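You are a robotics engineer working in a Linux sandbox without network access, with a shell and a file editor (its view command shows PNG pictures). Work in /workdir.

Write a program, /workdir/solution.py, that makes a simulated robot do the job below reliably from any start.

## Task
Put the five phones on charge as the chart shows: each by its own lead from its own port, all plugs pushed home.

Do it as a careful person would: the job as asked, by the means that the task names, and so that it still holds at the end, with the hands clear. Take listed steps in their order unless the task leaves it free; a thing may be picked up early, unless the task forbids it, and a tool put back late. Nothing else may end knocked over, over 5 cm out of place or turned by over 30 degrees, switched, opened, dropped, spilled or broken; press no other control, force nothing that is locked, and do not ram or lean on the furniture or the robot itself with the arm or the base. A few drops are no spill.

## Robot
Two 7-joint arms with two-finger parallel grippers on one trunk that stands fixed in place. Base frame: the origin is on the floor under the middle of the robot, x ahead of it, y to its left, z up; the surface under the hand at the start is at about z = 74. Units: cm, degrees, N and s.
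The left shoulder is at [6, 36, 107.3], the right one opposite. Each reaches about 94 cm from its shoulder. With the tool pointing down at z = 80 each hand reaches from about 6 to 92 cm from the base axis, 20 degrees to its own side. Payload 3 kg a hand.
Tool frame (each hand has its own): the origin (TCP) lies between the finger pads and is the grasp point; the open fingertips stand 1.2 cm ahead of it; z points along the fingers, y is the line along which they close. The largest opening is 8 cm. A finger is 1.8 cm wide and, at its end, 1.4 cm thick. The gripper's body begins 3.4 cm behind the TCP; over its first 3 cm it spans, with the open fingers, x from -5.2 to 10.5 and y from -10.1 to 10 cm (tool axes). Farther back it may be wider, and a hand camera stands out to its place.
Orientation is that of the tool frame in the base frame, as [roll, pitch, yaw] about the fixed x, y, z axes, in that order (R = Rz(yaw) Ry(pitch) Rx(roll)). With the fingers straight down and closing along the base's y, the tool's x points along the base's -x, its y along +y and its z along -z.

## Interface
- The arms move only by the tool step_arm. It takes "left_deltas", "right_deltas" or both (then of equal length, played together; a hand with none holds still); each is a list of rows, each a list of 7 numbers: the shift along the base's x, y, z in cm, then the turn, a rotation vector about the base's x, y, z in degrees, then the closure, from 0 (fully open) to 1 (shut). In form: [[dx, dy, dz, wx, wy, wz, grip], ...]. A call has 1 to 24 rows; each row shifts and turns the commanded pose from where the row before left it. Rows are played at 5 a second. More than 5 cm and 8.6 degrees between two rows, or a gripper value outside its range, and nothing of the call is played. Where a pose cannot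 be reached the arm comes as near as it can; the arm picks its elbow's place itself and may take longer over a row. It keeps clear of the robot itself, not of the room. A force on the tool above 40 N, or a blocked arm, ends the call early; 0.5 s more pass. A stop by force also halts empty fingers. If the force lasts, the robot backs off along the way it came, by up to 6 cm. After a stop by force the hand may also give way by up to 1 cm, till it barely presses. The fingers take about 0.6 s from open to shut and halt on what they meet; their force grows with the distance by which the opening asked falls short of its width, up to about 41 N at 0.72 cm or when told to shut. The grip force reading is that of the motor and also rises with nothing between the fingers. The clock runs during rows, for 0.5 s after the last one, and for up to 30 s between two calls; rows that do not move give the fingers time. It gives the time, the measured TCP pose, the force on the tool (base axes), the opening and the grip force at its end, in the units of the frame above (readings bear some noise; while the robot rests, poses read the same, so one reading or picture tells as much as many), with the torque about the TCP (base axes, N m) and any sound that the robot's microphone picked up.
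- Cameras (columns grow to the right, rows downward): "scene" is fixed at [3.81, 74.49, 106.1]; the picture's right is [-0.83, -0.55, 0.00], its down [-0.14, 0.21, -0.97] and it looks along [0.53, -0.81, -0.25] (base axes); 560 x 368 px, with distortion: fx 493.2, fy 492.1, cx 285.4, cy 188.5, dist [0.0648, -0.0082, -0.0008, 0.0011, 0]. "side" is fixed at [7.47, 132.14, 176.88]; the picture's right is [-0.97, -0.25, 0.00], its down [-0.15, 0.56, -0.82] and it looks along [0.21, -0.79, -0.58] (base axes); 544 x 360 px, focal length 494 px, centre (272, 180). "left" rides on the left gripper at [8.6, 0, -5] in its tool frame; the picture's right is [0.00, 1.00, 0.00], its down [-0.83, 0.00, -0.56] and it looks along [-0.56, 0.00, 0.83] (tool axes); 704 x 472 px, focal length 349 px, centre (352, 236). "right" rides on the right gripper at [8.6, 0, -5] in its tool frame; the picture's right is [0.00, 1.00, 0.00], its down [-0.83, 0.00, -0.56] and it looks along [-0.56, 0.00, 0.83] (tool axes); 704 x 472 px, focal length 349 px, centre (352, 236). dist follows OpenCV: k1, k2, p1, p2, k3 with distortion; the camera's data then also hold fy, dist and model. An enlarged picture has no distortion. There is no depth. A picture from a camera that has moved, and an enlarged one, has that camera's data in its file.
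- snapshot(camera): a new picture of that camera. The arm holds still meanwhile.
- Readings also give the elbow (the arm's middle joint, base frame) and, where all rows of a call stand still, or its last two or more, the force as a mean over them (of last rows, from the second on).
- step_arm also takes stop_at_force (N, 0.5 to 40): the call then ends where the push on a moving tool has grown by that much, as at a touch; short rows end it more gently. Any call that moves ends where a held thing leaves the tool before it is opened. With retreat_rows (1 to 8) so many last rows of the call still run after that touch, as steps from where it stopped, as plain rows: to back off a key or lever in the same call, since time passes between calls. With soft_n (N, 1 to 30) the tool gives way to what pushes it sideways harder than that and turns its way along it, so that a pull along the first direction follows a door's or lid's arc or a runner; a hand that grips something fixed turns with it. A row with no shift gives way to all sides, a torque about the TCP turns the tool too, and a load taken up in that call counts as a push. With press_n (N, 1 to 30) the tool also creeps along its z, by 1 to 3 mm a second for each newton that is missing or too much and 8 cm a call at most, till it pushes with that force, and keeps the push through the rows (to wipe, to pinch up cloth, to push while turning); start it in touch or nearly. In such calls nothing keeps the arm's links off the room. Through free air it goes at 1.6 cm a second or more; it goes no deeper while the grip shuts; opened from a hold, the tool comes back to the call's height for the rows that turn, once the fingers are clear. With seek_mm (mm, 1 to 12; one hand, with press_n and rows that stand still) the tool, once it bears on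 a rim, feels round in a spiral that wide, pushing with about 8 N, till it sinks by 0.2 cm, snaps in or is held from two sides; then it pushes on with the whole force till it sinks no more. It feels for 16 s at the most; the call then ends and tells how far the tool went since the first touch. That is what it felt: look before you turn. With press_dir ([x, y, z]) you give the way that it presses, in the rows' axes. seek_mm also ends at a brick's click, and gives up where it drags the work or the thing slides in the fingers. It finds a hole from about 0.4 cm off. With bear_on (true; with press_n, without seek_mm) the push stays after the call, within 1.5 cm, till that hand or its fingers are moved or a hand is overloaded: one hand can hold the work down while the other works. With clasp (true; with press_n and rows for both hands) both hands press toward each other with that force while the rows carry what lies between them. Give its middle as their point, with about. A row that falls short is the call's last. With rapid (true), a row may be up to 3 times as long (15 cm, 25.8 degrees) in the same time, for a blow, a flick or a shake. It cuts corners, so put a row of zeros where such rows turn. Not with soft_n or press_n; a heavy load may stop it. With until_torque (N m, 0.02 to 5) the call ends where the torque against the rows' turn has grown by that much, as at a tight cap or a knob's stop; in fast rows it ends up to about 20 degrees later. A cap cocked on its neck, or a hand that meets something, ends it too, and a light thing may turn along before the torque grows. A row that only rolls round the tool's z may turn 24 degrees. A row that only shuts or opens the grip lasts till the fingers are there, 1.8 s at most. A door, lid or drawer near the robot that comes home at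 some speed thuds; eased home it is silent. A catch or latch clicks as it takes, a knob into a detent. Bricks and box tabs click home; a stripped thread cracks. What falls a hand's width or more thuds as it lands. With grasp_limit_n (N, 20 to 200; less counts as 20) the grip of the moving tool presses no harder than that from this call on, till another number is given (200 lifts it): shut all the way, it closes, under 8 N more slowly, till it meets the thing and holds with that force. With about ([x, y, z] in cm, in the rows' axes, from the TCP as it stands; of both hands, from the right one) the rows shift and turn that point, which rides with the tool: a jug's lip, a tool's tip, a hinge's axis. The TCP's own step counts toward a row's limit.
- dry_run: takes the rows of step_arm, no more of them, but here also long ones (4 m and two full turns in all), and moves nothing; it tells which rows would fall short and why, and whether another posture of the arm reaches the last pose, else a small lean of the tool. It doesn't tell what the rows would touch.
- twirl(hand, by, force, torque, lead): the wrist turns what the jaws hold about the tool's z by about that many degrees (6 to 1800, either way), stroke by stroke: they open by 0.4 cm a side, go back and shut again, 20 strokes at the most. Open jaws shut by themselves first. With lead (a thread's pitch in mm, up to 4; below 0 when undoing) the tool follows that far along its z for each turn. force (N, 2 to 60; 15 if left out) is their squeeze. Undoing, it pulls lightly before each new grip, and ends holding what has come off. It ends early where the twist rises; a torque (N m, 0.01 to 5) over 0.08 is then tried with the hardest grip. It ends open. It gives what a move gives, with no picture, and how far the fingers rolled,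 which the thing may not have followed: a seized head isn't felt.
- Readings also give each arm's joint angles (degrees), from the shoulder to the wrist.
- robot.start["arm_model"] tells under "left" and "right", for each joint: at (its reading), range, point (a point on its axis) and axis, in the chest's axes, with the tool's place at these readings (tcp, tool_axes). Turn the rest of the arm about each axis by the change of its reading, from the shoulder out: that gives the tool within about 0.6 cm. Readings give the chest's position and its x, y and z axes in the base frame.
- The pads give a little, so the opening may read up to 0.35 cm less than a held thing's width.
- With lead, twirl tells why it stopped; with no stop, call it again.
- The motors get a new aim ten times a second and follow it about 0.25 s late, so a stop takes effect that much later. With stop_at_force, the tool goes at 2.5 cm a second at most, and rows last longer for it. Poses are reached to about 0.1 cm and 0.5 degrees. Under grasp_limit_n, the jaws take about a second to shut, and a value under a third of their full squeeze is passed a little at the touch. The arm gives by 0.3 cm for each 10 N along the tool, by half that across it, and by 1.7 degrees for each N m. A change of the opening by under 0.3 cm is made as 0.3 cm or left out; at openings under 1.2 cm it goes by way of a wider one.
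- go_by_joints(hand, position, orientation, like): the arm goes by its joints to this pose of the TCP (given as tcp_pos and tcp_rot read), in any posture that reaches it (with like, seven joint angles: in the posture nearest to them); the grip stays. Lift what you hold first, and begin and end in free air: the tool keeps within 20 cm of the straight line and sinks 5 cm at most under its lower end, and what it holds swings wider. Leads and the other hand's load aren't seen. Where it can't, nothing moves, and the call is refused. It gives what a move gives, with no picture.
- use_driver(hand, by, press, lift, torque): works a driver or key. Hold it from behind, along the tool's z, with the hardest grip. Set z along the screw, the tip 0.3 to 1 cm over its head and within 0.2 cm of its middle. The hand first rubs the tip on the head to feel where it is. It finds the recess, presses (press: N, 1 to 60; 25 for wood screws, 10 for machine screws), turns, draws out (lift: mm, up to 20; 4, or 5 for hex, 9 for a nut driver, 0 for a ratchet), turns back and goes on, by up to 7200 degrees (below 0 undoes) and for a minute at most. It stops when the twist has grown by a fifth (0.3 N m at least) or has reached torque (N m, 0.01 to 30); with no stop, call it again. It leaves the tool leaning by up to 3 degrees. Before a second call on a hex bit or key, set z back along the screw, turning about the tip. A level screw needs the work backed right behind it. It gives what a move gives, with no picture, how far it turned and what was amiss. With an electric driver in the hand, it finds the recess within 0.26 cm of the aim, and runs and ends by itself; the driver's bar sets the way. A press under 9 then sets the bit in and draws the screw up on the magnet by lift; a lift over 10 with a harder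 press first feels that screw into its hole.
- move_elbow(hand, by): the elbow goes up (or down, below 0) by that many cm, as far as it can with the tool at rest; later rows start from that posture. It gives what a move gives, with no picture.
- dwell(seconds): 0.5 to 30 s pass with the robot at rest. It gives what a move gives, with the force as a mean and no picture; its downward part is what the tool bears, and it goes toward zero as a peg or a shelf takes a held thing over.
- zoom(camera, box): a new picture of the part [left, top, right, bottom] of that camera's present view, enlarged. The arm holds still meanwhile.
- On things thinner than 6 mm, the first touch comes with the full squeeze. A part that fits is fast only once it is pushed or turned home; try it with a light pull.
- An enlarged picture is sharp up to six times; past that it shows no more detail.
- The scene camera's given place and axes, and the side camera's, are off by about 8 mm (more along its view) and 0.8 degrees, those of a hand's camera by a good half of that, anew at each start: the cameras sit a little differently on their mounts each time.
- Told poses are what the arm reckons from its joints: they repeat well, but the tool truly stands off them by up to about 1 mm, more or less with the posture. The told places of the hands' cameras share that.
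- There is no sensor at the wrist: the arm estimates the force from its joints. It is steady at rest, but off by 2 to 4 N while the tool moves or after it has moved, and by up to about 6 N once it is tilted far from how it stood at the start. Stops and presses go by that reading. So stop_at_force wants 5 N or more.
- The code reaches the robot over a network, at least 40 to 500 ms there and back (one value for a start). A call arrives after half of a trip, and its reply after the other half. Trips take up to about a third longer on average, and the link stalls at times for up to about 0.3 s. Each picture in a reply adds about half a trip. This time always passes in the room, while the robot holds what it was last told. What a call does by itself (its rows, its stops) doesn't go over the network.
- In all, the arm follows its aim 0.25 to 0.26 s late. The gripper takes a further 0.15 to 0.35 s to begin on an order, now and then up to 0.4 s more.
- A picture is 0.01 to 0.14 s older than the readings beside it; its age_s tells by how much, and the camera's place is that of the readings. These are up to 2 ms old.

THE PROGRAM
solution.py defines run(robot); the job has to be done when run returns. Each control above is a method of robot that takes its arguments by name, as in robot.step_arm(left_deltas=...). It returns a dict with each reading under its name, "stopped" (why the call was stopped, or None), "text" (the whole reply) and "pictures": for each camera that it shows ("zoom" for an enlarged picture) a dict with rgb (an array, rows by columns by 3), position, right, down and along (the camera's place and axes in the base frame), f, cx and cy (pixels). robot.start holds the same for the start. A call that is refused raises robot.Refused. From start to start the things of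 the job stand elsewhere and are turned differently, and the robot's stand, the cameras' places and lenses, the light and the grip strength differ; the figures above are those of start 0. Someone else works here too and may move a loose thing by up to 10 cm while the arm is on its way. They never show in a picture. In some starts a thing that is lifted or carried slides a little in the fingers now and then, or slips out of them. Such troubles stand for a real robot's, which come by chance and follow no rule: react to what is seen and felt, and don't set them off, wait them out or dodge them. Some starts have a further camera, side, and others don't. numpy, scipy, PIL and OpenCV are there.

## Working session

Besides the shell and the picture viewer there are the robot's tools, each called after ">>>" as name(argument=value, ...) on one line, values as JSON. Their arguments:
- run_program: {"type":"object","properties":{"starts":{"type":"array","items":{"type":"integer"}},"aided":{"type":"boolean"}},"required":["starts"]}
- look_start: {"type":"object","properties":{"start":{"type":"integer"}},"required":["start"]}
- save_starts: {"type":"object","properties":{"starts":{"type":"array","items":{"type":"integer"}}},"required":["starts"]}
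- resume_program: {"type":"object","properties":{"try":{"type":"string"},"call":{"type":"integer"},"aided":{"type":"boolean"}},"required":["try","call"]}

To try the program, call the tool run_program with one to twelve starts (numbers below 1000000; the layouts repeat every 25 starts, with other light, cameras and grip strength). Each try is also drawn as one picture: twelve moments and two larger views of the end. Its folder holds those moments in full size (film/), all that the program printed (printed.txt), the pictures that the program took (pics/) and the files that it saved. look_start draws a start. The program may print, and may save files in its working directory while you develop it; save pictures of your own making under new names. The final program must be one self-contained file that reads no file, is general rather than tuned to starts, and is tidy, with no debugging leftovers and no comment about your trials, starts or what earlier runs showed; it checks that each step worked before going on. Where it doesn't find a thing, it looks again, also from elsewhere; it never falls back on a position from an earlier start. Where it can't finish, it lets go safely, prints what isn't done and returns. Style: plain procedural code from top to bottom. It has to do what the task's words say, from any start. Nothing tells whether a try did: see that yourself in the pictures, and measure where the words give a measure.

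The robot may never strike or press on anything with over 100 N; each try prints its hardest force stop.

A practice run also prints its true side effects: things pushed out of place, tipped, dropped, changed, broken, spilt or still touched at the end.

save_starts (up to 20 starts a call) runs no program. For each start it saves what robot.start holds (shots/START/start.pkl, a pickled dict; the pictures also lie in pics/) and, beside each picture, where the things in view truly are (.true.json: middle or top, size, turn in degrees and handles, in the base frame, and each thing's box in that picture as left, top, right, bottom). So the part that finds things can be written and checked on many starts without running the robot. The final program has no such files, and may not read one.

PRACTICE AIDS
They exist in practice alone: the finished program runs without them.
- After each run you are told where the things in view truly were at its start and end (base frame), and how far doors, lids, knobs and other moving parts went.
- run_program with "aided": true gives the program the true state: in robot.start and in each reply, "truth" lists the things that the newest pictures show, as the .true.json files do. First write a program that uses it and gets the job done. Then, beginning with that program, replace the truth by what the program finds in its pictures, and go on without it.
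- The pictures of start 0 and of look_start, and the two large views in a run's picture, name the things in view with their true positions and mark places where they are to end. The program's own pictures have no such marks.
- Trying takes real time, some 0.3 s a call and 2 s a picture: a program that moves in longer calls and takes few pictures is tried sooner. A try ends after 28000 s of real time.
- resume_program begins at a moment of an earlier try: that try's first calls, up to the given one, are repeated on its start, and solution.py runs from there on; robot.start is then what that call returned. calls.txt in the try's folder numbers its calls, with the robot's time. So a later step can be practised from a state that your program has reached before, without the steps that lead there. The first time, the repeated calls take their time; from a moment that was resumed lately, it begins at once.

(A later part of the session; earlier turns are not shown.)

View /workdir/view/a.png

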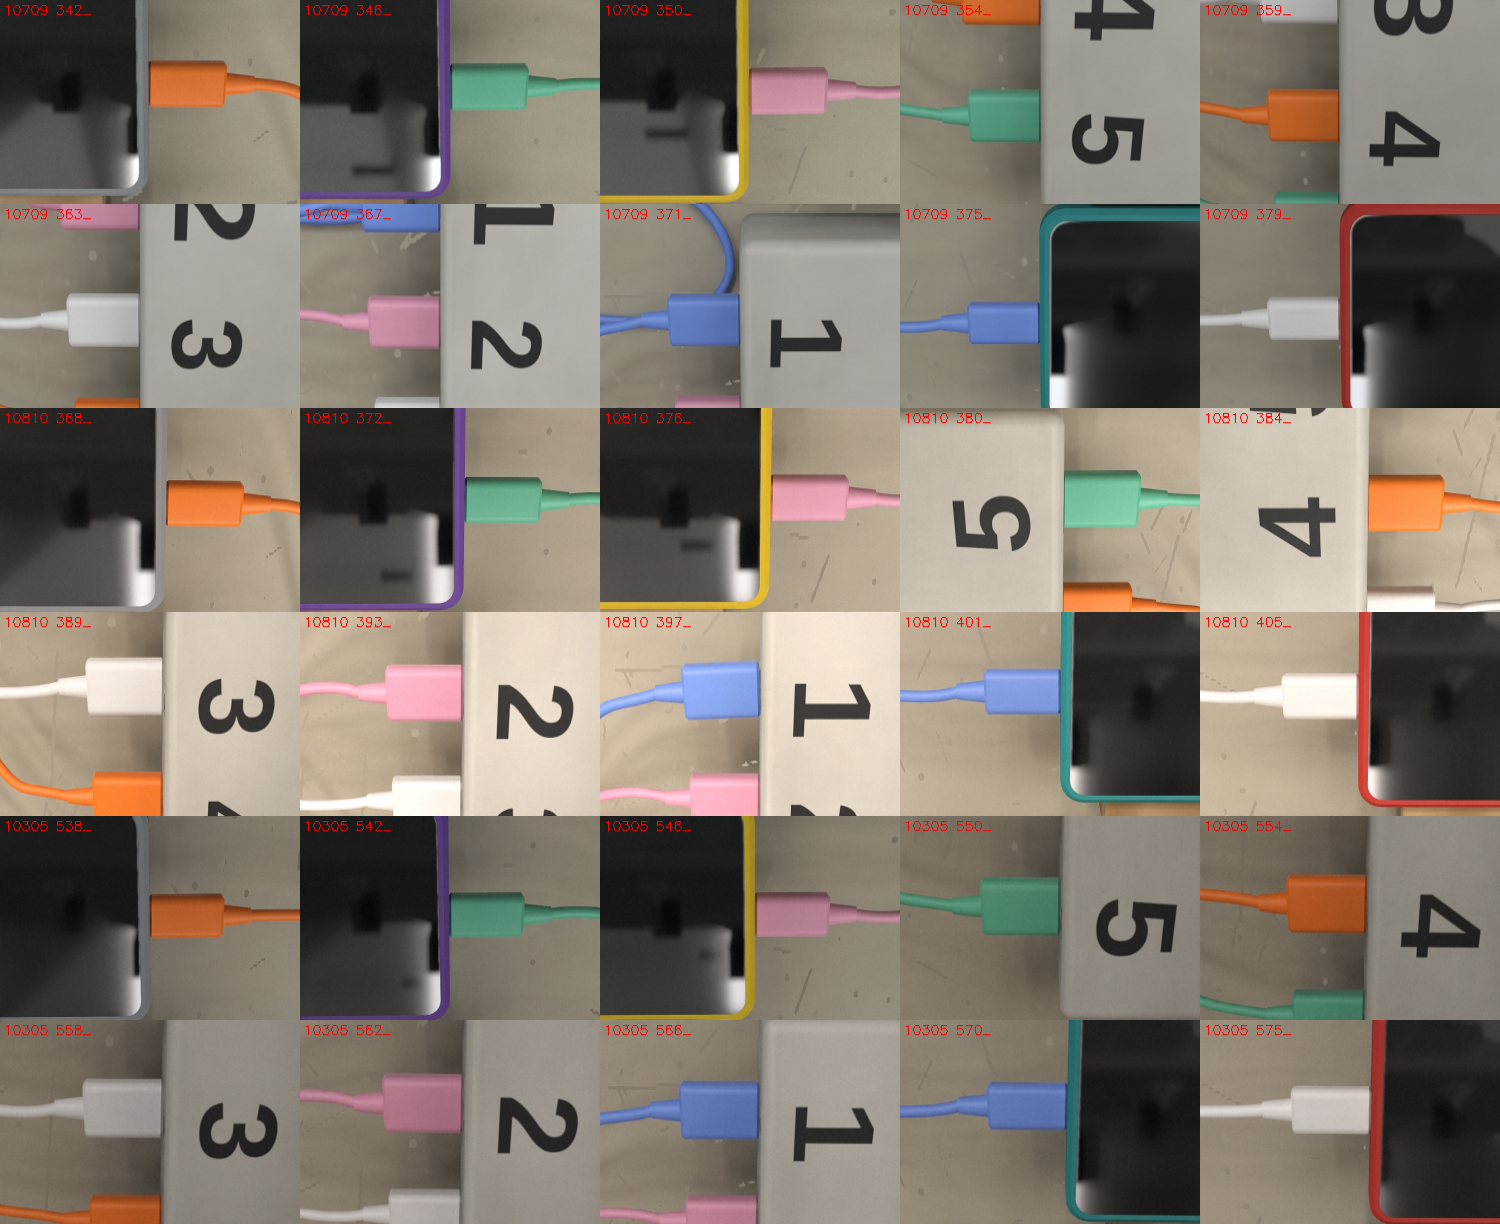

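>>> run_program(starts=[11012,11113,11214,11315,11416,11517,11618,11719,11820,11921,12022,12123], aided=false)

```text
start 11012: the program ran to its end; ended at 745 s after 447 calls; force stops 2, the hardest at 40 N; side effects: none; picture: runs/042_start11012/film.png
truly, at the start (base frame, cm): blue charging lead middle [59.0, -5.7, 74.2]; blue flat plug middle [59.2, -32.0, 74.4], turned -180.0 degrees; blue oval plug middle [58.9, 20.4, 74.4], turned 0.0 degrees; pink charging lead middle [53.2, -6.4, 74.3]; pink flat plug middle [53.7, 19.9, 74.4], turned -2.0 degrees; pink oval plug middle [53.2, -32.6, 74.5], turned 179.0 degrees; white charging lead middle [39.9, -1.2, 74.5]; white flat plug middle [38.4, -26.4, 74.8], turned 151.0 degrees; white oval plug middle [37.4, 24.8, 74.5], turned 4.0 degrees; orange charging lead middle [55.2, -15.4, 74.3]; orange flat plug middle [60.5, 10.3, 74.5], turned -16.0 degrees; orange oval plug middle [50.5, -41.2, 74.4], turned 169.0 degrees; green charging lead middle [39.2, -9.7, 74.3]; green flat plug middle [36.4, 16.3, 74.6], turned 13.0 degrees; green oval plug middle [40.9, -35.6, 74.4], turned -173.0 degrees; teal cased phone middle [68.8, 14.9, 77.2], turned -90.0 degrees
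truly, at the end (base frame, cm): blue charging lead middle [50.5, 4.1, 75.8]; blue flat plug middle [60.3, 4.8, 77.2], turned -90.0 degrees; blue oval plug middle [60.2, 14.9, 77.2], turned 90.0 degrees; pink charging lead middle [48.4, -8.6, 75.0]; pink flat plug middle [60.3, 1.1, 77.2], turned -90.0 degrees; pink oval plug middle [60.2, -19.8, 77.2], turned -90.0 degrees; white charging lead middle [48.6, 8.1, 75.3]; white flat plug middle [60.3, -2.5, 77.2], turned -90.0 degrees; white oval plug middle [60.2, 23.3, 77.2], turned -90.0 degrees; orange charging lead middle [49.4, -19.7, 75.1]; orange flat plug middle [60.3, -6.1, 77.2], turned -90.0 degrees; orange oval plug middle [60.2, -36.7, 77.2], turned -90.0 degrees; green charging lead middle [48.9, -14.5, 75.5]; green flat plug middle [60.3, -9.7, 77.2], turned -90.0 degrees; green oval plug middle [60.2, -28.3, 77.2], turned -90.0 degrees

start 11113: the program ran to its end; ended at 520 s after 310 calls; force stops 0; side effects: none; picture: runs/042_start11113/film.png
truly, at the start (base frame, cm): blue charging lead middle [55.7, 6.3, 74.3]; blue flat plug middle [60.3, -19.2, 74.6], turned -165.0 degrees; blue oval plug middle [52.0, 31.9, 74.4], turned 10.0 degrees; pink charging lead middle [59.9, -0.3, 74.2]; pink flat plug middle [57.1, 25.8, 74.4], turned 1.0 degrees; pink oval plug middle [62.2, -26.3, 74.4], turned -174.0 degrees; white charging lead middle [57.0, -7.2, 74.3]; white flat plug middle [54.5, -33.1, 74.4], turned 174.0 degrees; white oval plug middle [60.1, 18.7, 74.4], turned 0.0 degrees; orange charging lead middle [45.3, 3.9, 74.2]; orange flat plug middle [42.0, 30.0, 74.4], turned 7.0 degrees; orange oval plug middle [48.6, -22.1, 74.4], turned -173.0 degrees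; green charging lead middle [43.2, -13.5, 74.2]; green flat plug middle [39.6, 12.5, 74.4], turned 19.0 degrees; green oval plug middle [44.4, -39.6, 74.4], turned -178.0 degrees; teal cased phone middle [73.8, 19.9, 77.2], turned -90.0 degrees
truly, at the end (base frame, cm): blue charging lead middle [53.8, 9.9, 75.5]; blue flat plug middle [65.3, 9.7, 77.2], turned -90.0 degrees; blue oval plug middle [65.2, 19.9, 77.2], turned -90.0 degrees; pink charging lead middle [54.0, -3.2, 75.2]; pink flat plug middle [65.3, 6.1, 77.2], turned -90.0 degrees; pink oval plug middle [65.2, -14.9, 77.2], turned -90.0 degrees; white charging lead middle [55.4, 11.0, 75.2]; white flat plug middle [65.3, 2.5, 77.2], turned -90.0 degrees; white oval plug middle [65.2, 28.3, 77.2], turned -90.0 degrees; orange charging lead middle [55.5, -12.5, 76.0]; orange flat plug middle [65.3, -1.1, 77.2], turned -90.0 degrees; orange oval plug middle [65.2, -31.7, 77.2], turned -90.0 degrees; green charging lead middle [54.1, -11.1, 75.4]; green flat plug middle [65.3, -4.7, 77.2], turned -90.0 degrees; green oval plug middle [65.2, -23.3, 77.2], turned -90.0 degrees

start 11214: the program ran to its end; ended at 559 s after 396 calls; force stops 0; side effects: none; picture: runs/042_start11214/film.png
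truly, at the start (base frame, cm): blue charging lead middle [52.7, -3.3, 74.2]; blue flat plug middle [48.9, -29.3, 74.4], turned 172.0 degrees; blue oval plug middle [56.2, 22.6, 74.4], turned -8.0 degrees; pink charging lead middle [49.3, 9.2, 74.3]; pink flat plug middle [45.2, 34.8, 74.4], turned 12.0 degrees; pink oval plug middle [57.1, -15.6, 74.4], turned -158.0 degrees; white charging lead middle [41.3, 11.4, 74.3]; white flat plug middle [42.5, -14.8, 74.5], turned 179.0 degrees; white oval plug middle [40.4, 37.6, 74.4], turned 2.0 degrees; orange charging lead middle [42.1, -2.2, 74.2]; orange flat plug middle [43.4, 24.0, 74.4], turned -3.0 degrees; orange oval plug middle [41.0, -28.2, 74.4], turned 178.0 degrees; green charging lead middle [37.1, -3.9, 74.2]; green flat plug middle [36.7, 22.4, 74.4], turned 1.0 degrees; green oval plug middle [37.6, -30.1, 74.4], turned -179.0 degrees; purple cased phone middle [68.8, -18.3, 77.2], turned -90.0 degrees
truly, at the end (base frame, cm): blue charging lead middle [48.8, 14.5, 75.4]; blue flat plug middle [60.3, 14.7, 77.2], turned -90.0 degrees; blue oval plug middle [60.2, 24.9, 77.2], turned -90.0 degrees; pink charging lead middle [47.8, 1.8, 75.2]; pink flat plug middle [60.3, 11.1, 77.2], turned -90.0 degrees; pink oval plug middle [60.2, -9.9, 77.2], turned -90.0 degrees; white charging lead middle [49.5, 16.3, 75.7]; white flat plug middle [60.3, 7.5, 77.2], turned -90.0 degrees; white oval plug middle [60.2, 33.3, 77.2], turned -90.0 degrees; orange charging lead middle [50.4, -7.5, 75.8]; orange flat plug middle [60.3, 3.9, 77.2], turned -90.0 degrees; orange oval plug middle [60.2, -26.7, 77.2], turned -90.0 degrees; green charging lead middle [49.3, -6.2, 75.4]; green flat plug middle [60.3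, 0.3, 77.2], turned -90.0 degrees; green oval plug middle [60.2, -18.3, 77.2], turned -90.0 degrees

start 11315: the program ran to its end; ended at 828 s after 477 calls; force stops 1, the hardest at 40 N; side effects: none; picture: runs/042_start11315/film.png
truly, at the start (base frame, cm): blue charging lead middle [50.5, -19.7, 74.2]; blue flat plug middle [51.9, -46.0, 74.4], turned -177.0 degrees; blue oval plug middle [49.1, 6.4, 74.4], turned 3.0 degrees; pink charging lead middle [40.8, -3.3, 74.2]; pink flat plug middle [39.4, 23.0, 74.4], turned 3.0 degrees; pink oval plug middle [43.6, -29.2, 74.4], turned -167.0 degrees; white charging lead middle [41.9, -16.3, 74.3]; white flat plug middle [40.7, -42.5, 74.4], turned -175.0 degrees; white oval plug middle [43.9, 9.8, 74.4], turned -4.0 degrees; orange charging lead middle [47.5, -5.1, 74.2]; orange flat plug middle [46.4, 21.1, 74.4], turned 3.0 degrees; orange oval plug middle [48.8, -31.3, 74.4], turned -177.0 degrees; green charging lead middle [32.4, -25.4, 74.2]; green flat plug middle [29.0, 0.6, 74.4], turned 8.0 degrees; green oval plug middle [36.0, -51.4, 74.4], turned -172.0 degrees; teal cased phone middle [58.8, 9.9, 77.2], turned -90.0 degrees
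truly, at the end (base frame, cm): blue charging lead middle [41.5, -3.5, 76.2]; blue flat plug middle [50.3, -0.3, 77.2], turned -90.0 degrees; blue oval plug middle [50.2, 9.9, 77.2], turned -90.0 degrees; pink charging lead middle [39.1, -9.7, 75.5]; pink flat plug middle [50.3, -3.9, 77.2], turned -90.0 degrees; pink oval plug middle [50.2, -24.8, 77.2], turned -90.0 degrees; white charging lead middle [40.2, 0.6, 75.7]; white flat plug middle [50.3, -7.5, 77.2], turned -90.0 degrees; white oval plug middle [50.2, 18.3, 77.2], turned -90.0 degrees; orange charging lead middle [42.5, -21.5, 76.0]; orange flat plug middle [50.3, -11.1, 77.2], turned -90.0 degrees; orange oval plug middle [50.2, -41.7, 77.2], turned 90.0 degrees; green charging lead middle [37.8, -21.8, 75.4]; green flat plug middle [50.3, -14.7, 77.2], turned -90.0 degrees; green oval plug middle [50.2, -33.3, 77.2], turned -90.0 degrees

start 11416: the program ran to its end; ended at 747 s after 500 calls; force stops 1, the hardest at 40 N; side effects: none; picture: runs/042_start11416/film.png
truly, at the start (base frame, cm): blue charging lead middle [51.3, 7.5, 74.2]; blue flat plug middle [50.2, -18.7, 74.4], turned 178.0 degrees; blue oval plug middle [52.4, 33.7, 74.4], turned -2.0 degrees; pink charging lead middle [59.5, -3.9, 74.2]; pink flat plug middle [58.2, 22.2, 74.4], turned -1.0 degrees; pink oval plug middle [61.4, -29.9, 74.4], turned -177.0 degrees; white charging lead middle [38.4, -2.7, 74.2]; white flat plug middle [35.3, -28.8, 74.4], turned 173.0 degrees; white oval plug middle [41.6, 23.3, 74.4], turned -7.0 degrees; orange charging lead middle [56.4, -13.5, 74.3]; orange flat plug middle [62.0, 12.2, 74.4], turned -14.0 degrees; orange oval plug middle [51.8, -39.3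, 74.4], turned 170.0 degrees; green charging lead middle [42.9, -4.3, 74.2]; green flat plug middle [45.5, 21.8, 74.4], turned -6.0 degrees; green oval plug middle [40.4, -30.4, 74.4], turned 174.0 degrees; teal cased phone middle [68.8, 14.9, 77.2], turned -90.0 degrees
truly, at the end (base frame, cm): blue charging lead middle [48.8, 4.9, 75.4]; blue flat plug middle [60.3, 4.7, 77.2], turned -90.0 degrees; blue oval plug middle [60.2, 14.9, 77.2], turned -90.0 degrees; pink charging lead middle [50.2, -4.6, 75.8]; pink flat plug middle [60.3, 1.1, 77.2], turned -90.0 degrees; pink oval plug middle [60.2, -19.8, 77.2], turned -90.0 degrees; white charging lead middle [48.0, 9.7, 75.3]; white flat plug middle [60.3, -2.5, 77.2], turned -90.0 degrees; white oval plug middle [60.2, 23.3, 77.2], turned -90.0 degrees; orange charging lead middle [52.1, -16.5, 75.6]; orange flat plug middle [60.3, -6.1, 77.2], turned -90.0 degrees; orange oval plug middle [60.2, -36.7, 77.2], turned -91.0 degrees; green charging lead middle [49.3, -14.7, 75.4]; green flat plug middle [60.3, -9.7, 77.2], turned -90.0 degrees; green oval plug middle [60.2, -28.3, 77.2], turned -90.0 degrees

start 11517: the program ran to its end; ended at 875 s after 511 calls; force stops 0; side effects: none; picture: runs/042_start11517/film.png
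truly, at the start (base frame, cm): blue charging lead middle [47.5, 5.3, 74.2]; blue flat plug middle [50.6, -20.8, 74.4], turned -173.0 degrees; blue oval plug middle [44.4, 31.3, 74.4], turned 7.0 degrees; pink charging lead middle [40.3, 2.6, 74.2]; pink flat plug middle [36.9, 28.0, 74.4], turned 1.0 degrees; pink oval plug middle [43.5, -22.6, 74.4], turned 170.0 degrees; white charging lead middle [35.5, -12.8, 74.3]; white flat plug middle [40.3, -38.6, 74.4], turned -171.0 degrees; white oval plug middle [31.0, 12.9, 74.4], turned 8.0 degrees; orange charging lead middle [40.6, -0.6, 74.3]; orange flat plug middle [43.1, 25.5, 74.4], turned -2.0 degrees; orange oval plug middle [37.1, -26.4, 74.5], turned 172.0 degrees; green charging lead middle [33.0, -4.1, 74.2]; green flat plug middle [33.7, 22.1, 74.4], turned 1.0 degrees; green oval plug middle [32.1, -30.1, 74.4], turned 178.0 degrees; grey cased phone middle [58.8, -36.7, 77.2], turned -90.0 degrees
truly, at the end (base frame, cm): blue charging lead middle [40.5, 4.3, 75.4]; blue flat plug middle [50.3, 4.7, 77.2], turned -90.0 degrees; blue oval plug middle [50.2, 15.0, 77.2], turned -90.0 degrees; pink charging lead middle [38.9, -5.7, 75.2]; pink flat plug middle [50.3, 1.1, 77.2], turned -90.0 degrees; pink oval plug middle [50.2, -19.9, 77.2], turned -90.0 degrees; white charging lead middle [40.4, 5.3, 75.7]; white flat plug middle [50.3, -2.5, 77.2], turned -90.0 degrees; white oval plug middle [50.2, 23.3, 77.2], turned -90.0 degrees; orange charging lead middle [40.5, -17.9, 75.3]; orange flat plug middle [50.3, -6.1, 77.2], turned -90.0 degrees; orange oval plug middle [50.2, -36.7, 77.2], turned -90.0 degrees; green charging lead middle [39.4, -13.6, 75.3]; green flat plug middle [50.3,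 -9.7, 77.2], turned -90.0 degrees; green oval plug middle [50.2, -28.3, 77.2], turned -90.0 degrees

start 11618: the program ran to its end; ended at 746 s after 522 calls; force stops 0; side effects: none; picture: runs/042_start11618/film.png
truly, at the start (base frame, cm): blue charging lead middle [62.8, 6.1, 74.3]; blue flat plug middle [68.5, -19.5, 74.4], turned -169.0 degrees; blue oval plug middle [57.9, 31.8, 74.4], turned 7.0 degrees; pink charging lead middle [63.1, -2.2, 74.4]; pink flat plug middle [67.0, 23.7, 74.7], turned -9.0 degrees; pink oval plug middle [59.7, -28.1, 74.4], turned 172.0 degrees; white charging lead middle [60.3, 9.6, 74.3]; white flat plug middle [57.2, -16.2, 74.4], turned 172.0 degrees; white oval plug middle [63.0, 35.5, 74.4], turned 3.0 degrees; orange charging lead middle [66.1, 7.0, 74.2]; orange flat plug middle [67.6, 33.0, 74.4], turned -3.0 degrees; orange oval plug middle [64.9, -18.9, 74.4], turned -176.0 degrees; green charging lead middle [51.0, -12.4, 74.2]; green flat plug middle [47.2, 13.6, 74.4], turned 9.0 degrees; green oval plug middle [55.0, -38.3, 74.4], turned -171.0 degrees; purple cased phone middle [78.8, -23.3, 77.2], turned -90.0 degrees
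truly, at the end (base frame, cm): blue charging lead middle [60.2, 10.8, 75.5]; blue flat plug middle [70.3, 9.7, 77.2], turned -90.0 degrees; blue oval plug middle [70.2, 19.9, 77.2], turned -90.0 degrees; pink charging lead middle [57.9, -4.3, 75.1]; pink flat plug middle [70.3, 6.1, 77.2], turned -90.0 degrees; pink oval plug middle [70.2, -14.9, 77.2], turned -90.0 degrees; white charging lead middle [58.9, 13.3, 75.4]; white flat plug middle [70.3, 2.5, 77.2], turned -90.0 degrees; white oval plug middle [70.2, 28.3, 77.2], turned -90.0 degrees; orange charging lead middle [59.4, -15.1, 75.1]; orange flat plug middle [70.3, -1.1, 77.2], turned -90.0 degrees; orange oval plug middle [70.2, -31.7, 77.2], turned -90.0 degrees; green charging lead middle [59.0, -9.4, 75.7]; green flat plug middle [70.3, -4.7, 77.2], turned -90.0 degrees; green oval plug middle [70.2, -23.2, 77.2], turned -90.0 degrees

start 11719: the program ran to its end; ended at 618 s after 398 calls; force stops 1, the hardest at 40 N; side effects: none; picture: runs/042_start11719/film.png
truly, at the start (base frame, cm): blue charging lead middle [38.5, -15.1, 74.2]; blue flat plug middle [38.1, -41.4, 74.4], turned -179.0 degrees; blue oval plug middle [40.0, 11.0, 74.4], turned -6.0 degrees; pink charging lead middle [45.3, -7.5, 74.4]; pink flat plug middle [48.5, 18.5, 74.4], turned -7.0 degrees; pink oval plug middle [44.2, -33.4, 74.6], turned -175.0 degrees; white charging lead middle [36.3, 2.8, 74.2]; white flat plug middle [31.0, -22.9, 74.4], turned 171.0 degrees; white oval plug middle [41.9, 28.4, 74.4], turned -12.0 degrees; orange charging lead middle [44.2, -24.6, 74.3]; orange flat plug middle [48.0, 1.1, 74.5], turned -15.0 degrees; orange oval plug middle [41.5, -50.5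, 74.4], turned 174.0 degrees; green charging lead middle [29.5, -18.1, 74.2]; green flat plug middle [28.8, 8.2, 74.4], turned 2.0 degrees; green oval plug middle [30.4, -44.2, 74.4], turned -178.0 degrees; grey cased phone middle [58.8, -41.7, 77.2], turned -90.0 degrees
truly, at the end (base frame, cm): blue charging lead middle [39.8, -1.3, 75.5]; blue flat plug middle [50.3, -0.3, 77.2], turned -90.0 degrees; blue oval plug middle [50.2, 9.9, 77.2], turned -90.0 degrees; pink charging lead middle [39.0, -11.7, 75.2]; pink flat plug middle [50.3, -3.9, 77.2], turned -90.0 degrees; pink oval plug middle [50.2, -24.9, 77.2], turned -90.0 degrees; white charging lead middle [38.3, 4.2, 75.3]; white flat plug middle [50.3, -7.5, 77.2], turned -90.0 degrees; white oval plug middle [50.2, 18.3, 77.2], turned -90.0 degrees; orange charging lead middle [39.2, -25.1, 75.1]; orange flat plug middle [50.3, -11.1, 77.2], turned -90.0 degrees; orange oval plug middle [50.2, -41.7, 77.2], turned -90.0 degrees; green charging lead middle [39.7, -18.7, 75.5]; green flat plug middle [50.3, -14.7, 77.2], turned -90.0 degrees; green oval plug middle [50.2, -33.3, 77.2], turned -90.0 degrees

start 11820: the program ran to its end; ended at 681 s after 452 calls; force stops 2, the hardest at 40 N; side effects: none; picture: runs/042_start11820/film.png
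truly, at the start (base frame, cm): blue charging lead middle [50.8, 1.7, 74.3]; blue flat plug middle [46.8, -24.2, 74.5], turned 171.0 degrees; blue oval plug middle [54.6, 27.5, 74.4], turned -9.0 degrees; pink charging lead middle [59.4, -8.2, 74.2]; pink flat plug middle [57.4, 18.0, 74.4], turned 4.0 degrees; pink oval plug middle [61.4, -34.4, 74.4], turned -176.0 degrees; white charging lead middle [51.4, 2.0, 74.3]; white flat plug middle [54.3, -23.7, 74.4], turned 179.0 degrees; white oval plug middle [47.3, 27.4, 74.4], turned -3.0 degrees; orange charging lead middle [47.4, -15.6, 74.2]; orange flat plug middle [44.6, 10.5, 74.4], turned 6.0 degrees; orange oval plug middle [50.2, -41.6, 74.4], turned -174.0 degrees; green charging lead middle [37.3, -13.4, 74.2]; green flat plug middle [35.4, 12.9, 74.4], turned 4.0 degrees; green oval plug middle [39.3, -39.5, 74.4], turned -176.0 degrees; teal cased phone middle [68.8, 19.9, 77.2], turned -90.0 degrees
truly, at the end (base frame, cm): blue charging lead middle [50.9, 8.0, 75.7]; blue flat plug middle [60.3, 9.7, 77.2], turned -90.0 degrees; blue oval plug middle [60.2, 19.9, 77.2], turned -90.0 degrees; pink charging lead middle [51.7, -5.3, 75.0]; pink flat plug middle [60.3, 6.1, 77.2], turned -90.0 degrees; pink oval plug middle [60.2, -14.9, 77.2], turned -90.0 degrees; white charging lead middle [51.3, 10.2, 75.8]; white flat plug middle [60.3, 2.5, 77.2], turned -90.0 degrees; white oval plug middle [60.2, 28.2, 77.2], turned -90.0 degrees; orange charging lead middle [49.3, -14.6, 75.3]; orange flat plug middle [60.3, -1.1, 77.2], turned -90.0 degrees; orange oval plug middle [60.2, -31.7, 77.2], turned -90.0 degrees; green charging lead middle [47.6, -12.7, 75.4]; green flat plug middle [60.3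, -4.7, 77.2], turned -90.0 degrees; green oval plug middle [60.2, -23.3, 77.2], turned -90.0 degrees

start 11921: the program crashed; ended at 858 s after 549 calls; force stops 6, the hardest at 40 N; side effects: ch lead green flat is still touched; picture: runs/042_start11921/film.png
truly, at the start (base frame, cm): blue charging lead middle [61.9, 7.4, 74.3]; blue flat plug middle [57.6, -18.5, 74.5], turned 168.0 degrees; blue oval plug middle [65.4, 33.4, 74.4], turned -7.0 degrees; pink charging lead middle [69.5, -12.0, 74.2]; pink flat plug middle [68.5, 14.3, 74.4], turned 2.0 degrees; pink oval plug middle [70.5, -38.1, 74.4], turned -178.0 degrees; white charging lead middle [46.3, -3.5, 74.2]; white flat plug middle [45.2, -29.7, 74.4], turned 178.0 degrees; white oval plug middle [47.5, 22.7, 74.4], turned -3.0 degrees; orange charging lead middle [58.6, -7.0, 74.2]; orange flat plug middle [57.3, 19.2, 74.4], turned 4.0 degrees; orange oval plug middle [60.4, -33.2, 74.4], turned -177.0 degrees; green charging lead middle [52.2, -20.3, 74.3]; green flat plug middle [45.6, 5.1, 74.5], turned 16.0 degrees; green oval plug middle [58.2, -45.8, 74.4], turned -167.0 degrees; teal cased phone middle [78.8, 14.9, 77.2], turned -90.0 degrees
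truly, at the end (base frame, cm): blue charging lead middle [50.6, 4.7, 73.0]; blue flat plug middle [41.7, -4.4, 60.1], turned -70.0 degrees; blue oval plug middle [70.2, 15.0, 77.2], turned -90.0 degrees; pink charging lead middle [58.5, -10.3, 74.5]; pink flat plug middle [70.3, 1.1, 77.2], turned -90.0 degrees; white charging lead middle [41.8, 9.0, 58.4]; white flat plug middle [40.8, 8.9, 32.9], turned 120.0 degrees; white oval plug middle [52.3, 10.6, 74.6], turned -67.0 degrees; orange charging lead middle [58.0, 5.8, 75.5]; orange flat plug middle [70.1, -5.8, 77.2], turned -100.0 degrees; orange oval plug middle [50.0, -4.5, 74.4], turned -172.0 degrees; green charging lead middle [43.5, 5.5, 62.2]; green flat plug middle [57.9, 6.0, 74.8], turned -84.0 degrees; green oval plug middle [41.7, 6.0, 37.8], turned -150.0 degrees; teal cased phone middle [78.8, 15.0, 77.2], turned -90.0 degrees; red cased phone middle [78.8, 23.3, 77.2], turned -90.0 degrees
Traceback (most recent call last):
  File "solution.py", line 1469, in run
    work(job)
    ~~~~^^^^^
  File "solution.py", line 1450, in work
    next_step(job, view)
    ~~~~~~~~~^^^^^^^^^^^
  File "solution.py", line 1422, in next_step
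    take_turn(job, view, end, plugs[end], hands[0], seat)
    ~~~~~~~~~^^^^^^^^^^^^^^^^^^^^^^^^^^^^^^^^^^^^^^^^^^^^
  File "solution.py", line 1281, in take_turn
    if measured and end not in job.seated and plug_in(job, hand, end, *measured):
                                              ~~~~~~~^^^^^^^^^^^^^^^^^^^^^^^^^^^
  File "solution.py", line 1244, in plug_in
    nose = PLUGS[end[1]]["nose"]
           ~~~~~^^^^^^^^
KeyError: None

start 12022: the program ran to its end; ended at 733 s after 506 calls; force stops 0; side effects: none; picture: runs/042_start12022/film.png
truly, at the start (base frame, cm): blue charging lead middle [46.8, 2.2, 74.2]; blue flat plug middle [43.9, -24.0, 74.4], turned 174.0 degrees; blue oval plug middle [49.7, 28.2, 74.4], turned -6.0 degrees; pink charging lead middle [52.2, -4.9, 74.2]; pink flat plug middle [52.9, 21.4, 74.4], turned -2.0 degrees; pink oval plug middle [51.5, -31.1, 74.4], turned 178.0 degrees; white charging lead middle [48.0, -9.9, 74.2]; white flat plug middle [46.4, -36.1, 74.4], turned 176.0 degrees; white oval plug middle [49.8, 16.3, 74.4], turned -4.0 degrees; orange charging lead middle [37.8, 1.6, 74.2]; orange flat plug middle [37.5, 27.9, 74.4], turned 1.0 degrees; orange oval plug middle [38.3, -24.6, 74.4], turned -179.0 degrees; green charging lead middle [35.2, -18.1, 74.2]; green flat plug middle [33.2, 8.2, 74.4], turned 5.0 degrees; purple cased phone middle [63.8, -28.3, 77.2], turned -90.0 degrees; grey cased phone middle [63.8, -36.7, 77.2], turned -90.0 degrees
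truly, at the end (base frame, cm): blue charging lead middle [43.8, 4.7, 75.6]; blue flat plug middle [55.3, 4.7, 77.2], turned -90.0 degrees; blue oval plug middle [55.2, 14.9, 77.2], turned -90.0 degrees; pink charging lead middle [44.1, -7.8, 75.1]; pink flat plug middle [55.3, 1.1, 77.2], turned -90.0 degrees; pink oval plug middle [55.2, -19.9, 77.2], turned -90.0 degrees; white charging lead middle [45.7, 5.5, 75.5]; white flat plug middle [55.3, -2.5, 77.2], turned -90.0 degrees; white oval plug middle [55.2, 23.3, 77.2], turned 90.0 degrees; orange charging lead middle [45.7, -17.4, 76.0]; orange flat plug middle [55.3, -6.1, 77.2], turned -91.0 degrees; orange oval plug middle [55.2, -36.7, 77.2], turned -90.0 degrees; green charging lead middle [44.4, -15.6, 75.3]; green flat plug middle [55.3, -9.7, 77.2], turned -90.0 degrees; green oval plug middle [55.2, -28.3, 77.2], turned -90.0 degrees

start 12123: the program ran to its end; ended at 700 s after 480 calls; force stops 0; side effects: none; picture: runs/042_start12123/film.png
truly, at the start (base frame, cm): blue charging lead middle [47.1, 4.9, 74.2]; blue flat plug middle [47.3, -21.1, 74.4], turned 170.0 degrees; blue oval plug middle [46.5, 30.9, 74.4], turned 1.0 degrees; pink charging lead middle [49.1, 15.0, 74.3]; pink flat plug middle [51.4, 40.8, 74.4], turned -7.0 degrees; pink oval plug middle [44.2, -10.3, 74.4], turned 167.0 degrees; white charging lead middle [30.2, 17.5, 74.2]; white flat plug middle [33.4, -8.6, 74.4], turned -174.0 degrees; white oval plug middle [27.5, 43.6, 74.4], turned 5.0 degrees; orange charging lead middle [34.9, 14.3, 74.2]; orange flat plug middle [32.6, 40.5, 74.4], turned 5.0 degrees; orange oval plug middle [37.4, -11.7, 74.4], turned -175.0 degrees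; green charging lead middle [31.3, -4.1, 74.2]; green flat plug middle [27.4, 21.9, 74.4], turned 9.0 degrees; green oval plug middle [35.5, -29.9, 74.4], turned -171.0 degrees; teal cased phone middle [58.8, 29.9, 77.2], turned -90.0 degrees
truly, at the end (base frame, cm): blue charging lead middle [43.5, 19.3, 75.3]; blue flat plug middle [50.3, 19.7, 77.2], turned -90.0 degrees; blue oval plug middle [50.2, 29.9, 77.2], turned -90.0 degrees; pink charging lead middle [37.9, 6.9, 75.1]; pink flat plug middle [50.3, 16.1, 77.2], turned -90.0 degrees; pink oval plug middle [50.2, -4.9, 77.2], turned -90.0 degrees; white charging lead middle [38.6, 22.9, 75.4]; white flat plug middle [50.3, 12.5, 77.2], turned -90.0 degrees; white oval plug middle [50.2, 38.2, 77.2], turned -90.0 degrees; orange charging lead middle [40.4, -2.6, 75.8]; orange flat plug middle [50.3, 8.9, 77.2], turned -90.0 degrees; orange oval plug middle [50.2, -21.7, 77.2], turned -90.0 degrees; green charging lead middle [39.7, 0.4, 75.7]; green flat plug middle [50.3, 5.3, 77.2], turned -90.0 degrees; green oval plug middle [50.2, -13.3, 77.2], turned -90.0 degrees
Not done: the flat plug of the blue lead is not home in its socket.
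```

View /workdir/runs/042_start11921/film.png

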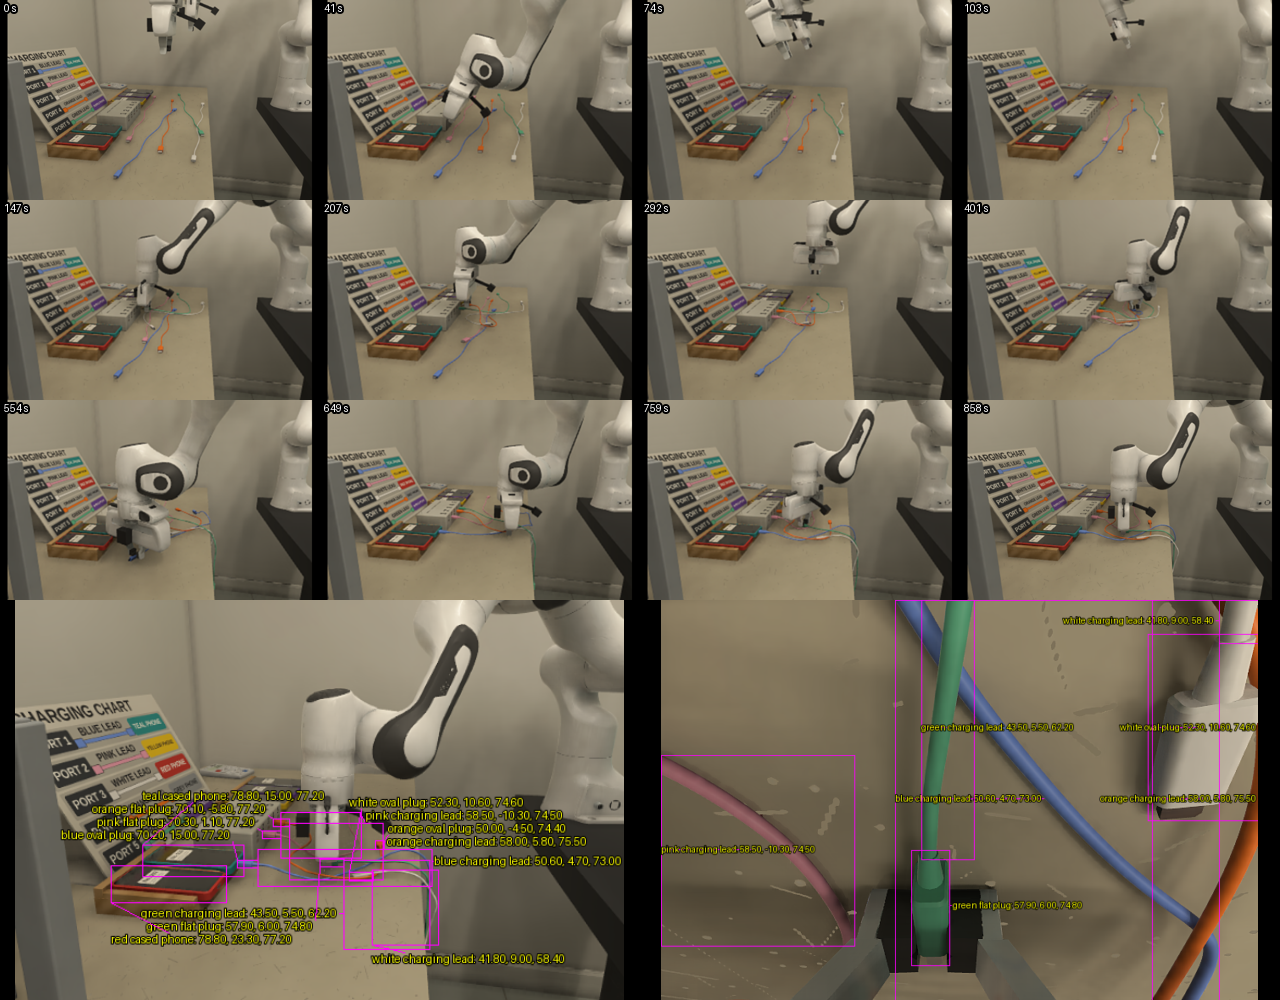

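```bash
cd /workdir && ls runs/042_start11921 runs/042_start11921/film; ls runs/042_start11921/pics | grep png | tr '\n' ' '; cat chk.py; cat build.py; cat dev.py
```

```text
runs/042_start11921:
calls.txt
film
film.png
pics
printed.txt
solution.py

runs/042_start11921/film:
00_0s.png
01_41s.png
02_74s.png
03_103s.png
04_147s.png
05_207s.png
06_292s.png
07_401s.png
08_554s.png
09_649s.png
10_759s.png
11_858s.png
000_left.png 000_right.png 000_scene.png 000_side.png 003_left.png 004_right.png 007_zoom.png 008_zoom.png 010_zoom.png 011_zoom.png 014_left.png 015_right.png 019_left.png 020_right.png 025_right.png 027_right.png 031_left.png 032_right.png 037_left.png 048_left.png 049_right.png 054_left.png 065_left.png 066_right.png 071_right.png 081_left.png 082_right.png 087_right.png 098_left.png 099_right.png 104_right.png 111_zoom.png 114_zoom.png 116_zoom.png 128_left.png 129_right.png 133_left.png 144_left.png 145_right.png 150_left.png 156_zoom.png 160_zoom.png 162_zoom.png 171_left.png 172_right.png 176_left.png 182_zoom.png 185_zoom.png 187_zoom.png 196_left.png 197_right.png 202_right.png 208_zoom.png 215_left.png 216_right.png 221_right.png 227_zoom.png 230_zoom.png 232_zoom.png 246_left.png 247_right.png 251_right.png 258_zoom.png 260_zoom.png 275_left.png 276_right.png 280_right.png 287_zoom.png 289_zoom.png 304_left.png 305_right.png 309_right.png 324_left.png 325_right.png 329_left.png 342_left.png 343_right.png 347_right.png 353_zoom.png 361_zoom.png 363_zoom.png 381_left.png 382_right.png 386_left.png 392_zoom.png 409_left.png 410_right.png 414_left.png 420_zoom.png 427_zoom.png 430_zoom.png 432_zoom.png 437_zoom.png 439_zoom.png 446_zoom.png 448_zoom.png 456_left.png 457_right.png 461_left.png 475_left.png 476_right.png 480_left.png 495_left.png 496_right.png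 500_right.png 506_zoom.png 516_left.png 517_right.png 521_right.png 528_zoom.png 543_left.png 544_right.png 548_right.png 555_zoom.png 573_left.png 574_right.png 578_right.png 585_zoom.png 596_zoom.png 603_zoom.png import sys,json,glob,numpy as np,cv2
from PIL import Image
def load(f):
    j=json.load(open(f.replace('.png','.json'))); j['rgb']=np.array(Image.open(f).convert('RGB')); return j
import solution as S
def crop(f,x,y,hx=3.5,hy=8):
    p=load(f)
    pic=dict(rgb=p['rgb'],**{k:np.array(p[k],float) for k in('position','right','down','along')},f=p.get('f') or p.get('fx'),cx=p['cx'],cy=p['cy'])
    pts=S.grid_points(np.arange(x+hx,x-hx,-0.015),np.arange(y+hy,y-hy,-0.015),77.6)
    return np.nan_to_num(S.sample(pic['rgb'],S.project(pic,pts))).astype(np.uint8)
if __name__=='__main__':
    x,y=float(sys.argv[1]),float(sys.argv[2])
    Image.fromarray(np.vstack([crop(f,x,y) for f in sys.argv[3:]])).save('view/a.png')
import sys,glob,ast,builtins
src=''.join(open(f).read() for f in sorted(glob.glob('/workdir/src/*.py')))
mode=sys.argv[1] if len(sys.argv)>1 else 'dev'
if mode!='final':
    src+=open('/workdir/dev.py').read()
    if mode=='resume':
        D,n=sys.argv[2],int(sys.argv[3]); src+=f"RESUME=({n},{open(f'{D}/s{n:03d}.pkl','rb').read()!r})\n"
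    else: src+='RESUME=None\n'
    if sys.argv[-1].startswith('exp'): src+=open(sys.argv[-1]).read()
open('/workdir/solution.py','w').write(src)
import symtable
g={}; exec(compile(src.replace("open('log.txt','w')","None"),'s','exec'),g)
def walk(t):
    for s in t.get_symbols():
        if s.is_global() and s.is_referenced() and s.get_name() not in g and not hasattr(builtins,s.get_name()): print('undefined',s.get_name(),'in',t.get_name())
    for c in t.get_children(): walk(c)
walk(symtable.symtable(src,'s','exec')); print(len(src.split('\n')),'lines')


# ================= development hooks
import traceback, pickle, time, functools
np.set_printoptions(precision=2,suppress=True,linewidth=200)
DEV=SimpleNamespace(n=0,job=None,calls=0,log=open('log.txt','w'),save=True)
def say(*a):
    print(f"[{DEV.calls} {DEV.job.reading['t']:.0f}]",*a,file=DEV.log,flush=True)
def keep(fname, obj):
    if DEV.save: pickle.dump(obj, open(fname+'.pkl','wb'))
class Spy:
    def __init__(s, robot): s.r=robot; s.truth={}; s.last={}; s.Refused=robot.Refused; s.start=robot.start; s.e=0
    def __getattr__(s, n):
        f=getattr(s.r,n)
        def g(**k):
            try: r=f(**k)
            except s.Refused as e: say('      REFUSED',n,str(e)[:150]); DEV.calls+=1; raise
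            DEV.calls+=1
            if n in('snapshot','zoom'):
                s.last={t['name']:t for t in r.get('truth') or []}; s.truth.update(s.last)
            if r.get('heard') and r['heard']!='snap': say('      HEARD',r['heard'])
            if r.get('stopped') and 'as was asked' not in r['stopped']: say('      STOPPED',r['stopped'][:90],[f.name for f in traceback.extract_stack() if f.name not in('g','play','move')][-2:],r['left_force'],r['right_force'])
            elif r.get('stopped') and any(f.name in('draw_pinched','drag_cable') for f in traceback.extract_stack()[-4:]): say('      touch',r['stopped'][:40])
            if n=='move_elbow': say('      RAISED',k['hand'],DEV.job.reading[k['hand']+'_elbow'],r[k['hand']+'_elbow'])
            if n=='step_arm':
                if 'short' in r['text']: say('      SHORT',[l for l in r['text'].split('\n') if 'short' in l][0][:200])
                for h in HANDS:
                    e=r[h+'_elbow']
                    if e[2]<108 or (e[1]<-50 and abs(e[1]-s.e)>2): say('      ELBOW',h,e,r[h+'_tcp_pos']); s.e=e[1]
            return r
        return g
def state(job): return {k:v for k,v in vars(job).items() if k not in('robot','reading')}
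def rel(p):
    p=np.array(p,float); p[:3]-=[DEV.job.front,DEV.job.middle,TABLE]; return p
def hook(name, before=None, after=None):
    f=globals()[name]
    def g(*a,**k):
        if before: before(*a,**k)
        r=f(*a,**k)
        if after: after(r,*a,**k)
        return r
    globals()[name]=g
def _pic(r,job,hand,box=None):
    keep(f'p{DEV.calls:03d}_{hand}',dict(r,truth=job.robot.last,hand=hand_pose(job,hand)))
hook('picture',after=_pic)
def _over(r,job):
    keep(f's{DEV.calls:03d}',state(job))
    say('overview seated',len(job.seated),' '.join(f"{p.lead[0]}({rel(p.place)[0]:.0f},{rel(p.place)[1]:.0f},{p.yaw:.0f},{p.width:.1f})" for p in r.plugs),'|',' '.join(f"{n[0]}{n.split()[1][0].upper()}{t['foot_top_z'][1]-t['foot_top_z'][0]:.1f}" for n,t in job.robot.truth.items() if 'plug' in n and t['foot_top_z'][1]-t['foot_top_z'][0]>1.12))
hook('overview',after=_over)
def _surv(r,job):
    say('survey',r,job.mount,job.chart); say('  front',getattr(job,'front',0),getattr(job,'middle',0),getattr(job,'edge',0))
    if not r: say('  ',{k:(round(v[0],2),round(v[1],2)) for k,v in job.phones.items()}.__repr__().replace('np.float64',''),job.ports[[0,4],:2].ravel())
hook('survey',after=_surv)
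hook('take_turn',before=lambda job,view,end,plug,hand,seat: say('TURN',end,hand,'try',job.tries[end],seat))
hook('drag_cable',before=lambda job,view,end,near: say('DRAG',*end,rel(near)))
hook('cable_hold',after=lambda r,*a: say('   hold' if len(a)>4 or r is None else '   rough',r and (r.hand,r.way,rel(r.pose)[[0,1,3]],round(float(np.linalg.norm(r.place-a[3])),1))))
hook('lower',after=lambda r,job,hand,pose: say('   lower',rel(pose),'left %.2f'%r))
hook('set_opening',after=lambda r,job,hand,o: o<0.5 and say('   width',r))
hook('lay_down',before=lambda job,hand,place,yaw: say('   LAY',rel(place),round(yaw)))
hook('clear_place',after=lambda r,*a: say('   place',rel(r)))
hook('push_phone_back',before=lambda job,name,d: say('PUSHBACK',name,round(d,1)))
def _gap(r,pic,socket,kind):
    t=[(n,t['centre'][0],t['yaw'],t['tilt']) for n,t in DEV.job.robot.last.items() if kind in n and abs(t['centre'][1]-socket[1])<1]
    say('GAP %.3f'%r,t); keep(f'g{DEV.calls:03d}',(pic,socket,kind,t))
hook('seat_gap',after=_gap)
hook('press_home',before=lambda job,end: (say('PRESS',end),setattr(DEV,'touch',pose_at(job.sockets[end]+[-1.5,0,0.75]))))
hook('square_up',before=lambda *a: say('   SQUARE'))
hook('roll_flat',after=lambda r,job,hand,*a: say('   FLATTEN True',job.reading[hand+'_gripper_width']))
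class Capped(Exception): pass
def _cap(job,view):
    if sum(job.tries.values())>=DEV.cap: raise Capped()
hook('next_step',before=_cap); DEV.cap=32
def _true(pose):
    return [(turned(*pose[3:]).inv().apply(np.array(t['centre'])-pose[:3])+[0.1*('oval' in n),0,0],t['tilt']-90) for n,t in DEV.job.robot.last.items() if 'plug' in n and np.linalg.norm(np.array(t['centre'])-pose[:3])<2]
hook('fit_held_plug',after=lambda r,a,b,kind,*x,**k: say('   fit',r[[0,1,2,4,5]],str(_true(b['pose'])).replace('array','')))
hook('measure_hold',after=lambda r,job,hand,*a: say('   held',r and (r[0][[0,1,2,4]],round(float(r[1][2]),2)),job.reading[hand+'_gripper_force']))
def _ss(r,pic,place,kind,search):
    if search==0.35: say('   socket',(r[0]-place)[1:],'%.1f'%r[1])
hook('sight_socket',after=_ss)
def _aim(r,job,hand,end,ready,known,scale):
    DEV.touch=r
    if r is None: say('   AIM none')
    else: say('   aim',(r-ready)[[0,1,2,4]]-[1.3,0,0,0])
hook('aim',after=_aim)
hook('push',after=lambda r,job,hand,depth,force: say('   push',force,r,(hand_pose(job,hand)-DEV.touch)[:3],job.reading[hand+'_gripper_width']))
_new_job=new_job
def new_job(robot):
    DEV.job=_new_job(Spy(robot)); return DEV.job
_run=run
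def run(robot):
    t0=time.time()
    try: _go(robot)
    except Capped: print('capped')
    job=DEV.job
    print('seated',len(job.seated),'turns',sum(job.tries.values()),'t',job.reading['t'],'real',round(time.time()-t0),'pressed',dict(job.pressed),'gaps',np.array(list(job.gaps.values())))
def _go(robot):
    if RESUME is None: _run(robot)
    else:
        job=DEV.job=SimpleNamespace(robot=Spy(robot),reading=robot.start,**pickle.loads(RESUME[1])); DEV.calls=RESUME[0]
        job.missed=getattr(job,'missed',[]); job.pushed_back=0; job.hemmed_in=None; job.resting=getattr(job,'resting',{})
        job.reading=robot.dwell(seconds=0.5); DEV.calls+=1
        DEV.cap+=sum(job.tries.values())
        work(job)
```

```bash
cd /workdir && cat > tv.py <<'EOF'
import sys,json,glob,re,numpy as np,cv2
from PIL import Image
import solution as S
def load(f):
    p=json.load(open(f.replace('.png','.json')))
    return dict(rgb=np.array(Image.open(f).convert('RGB')),**{k:np.array(p[k],float) for k in('position','right','down','along')},f=p.get('f') or p.get('fx'),cx=p['cx'],cy=p['cy'])
d,front,mid=sys.argv[1],float(sys.argv[2]),float(sys.argv[3]); lo,hi=int(sys.argv[4]),int(sys.argv[5])
ims=[]
for f in sorted(glob.glob(d+'/pics/*_left.png')):
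    n=int(f.split('/')[-1][:3]); g=f.replace('%03d_left'%n,'%03d_right'%(n+1))
    if not(lo<=n<=hi) or not glob.glob(g): continue
    pts=S.grid_points(np.arange(front+3,front-36,-0.13),np.arange(mid+48,mid-48,-0.13),74.4)
    a,b=(np.nan_to_num(S.sample(p['rgb'],S.project(p,pts))) for p in(load(f),load(g)))
    im=np.ascontiguousarray(np.where((pts[...,1:2]>mid),a,b).astype(np.uint8))
    cv2.putText(im,str(n),(5,25),0,0.8,(255,0,0),2); ims.append(im)
while len(ims)%2: ims.append(ims[0]*0)
Image.fromarray(np.vstack([np.hstack(ims[k:k+2]) for k in range(0,len(ims),2)])).save('view/a.png')
EOF
python3 tv.py runs/042_start11921 71.5 -6.7 30 220
```

```text
(no output)
```

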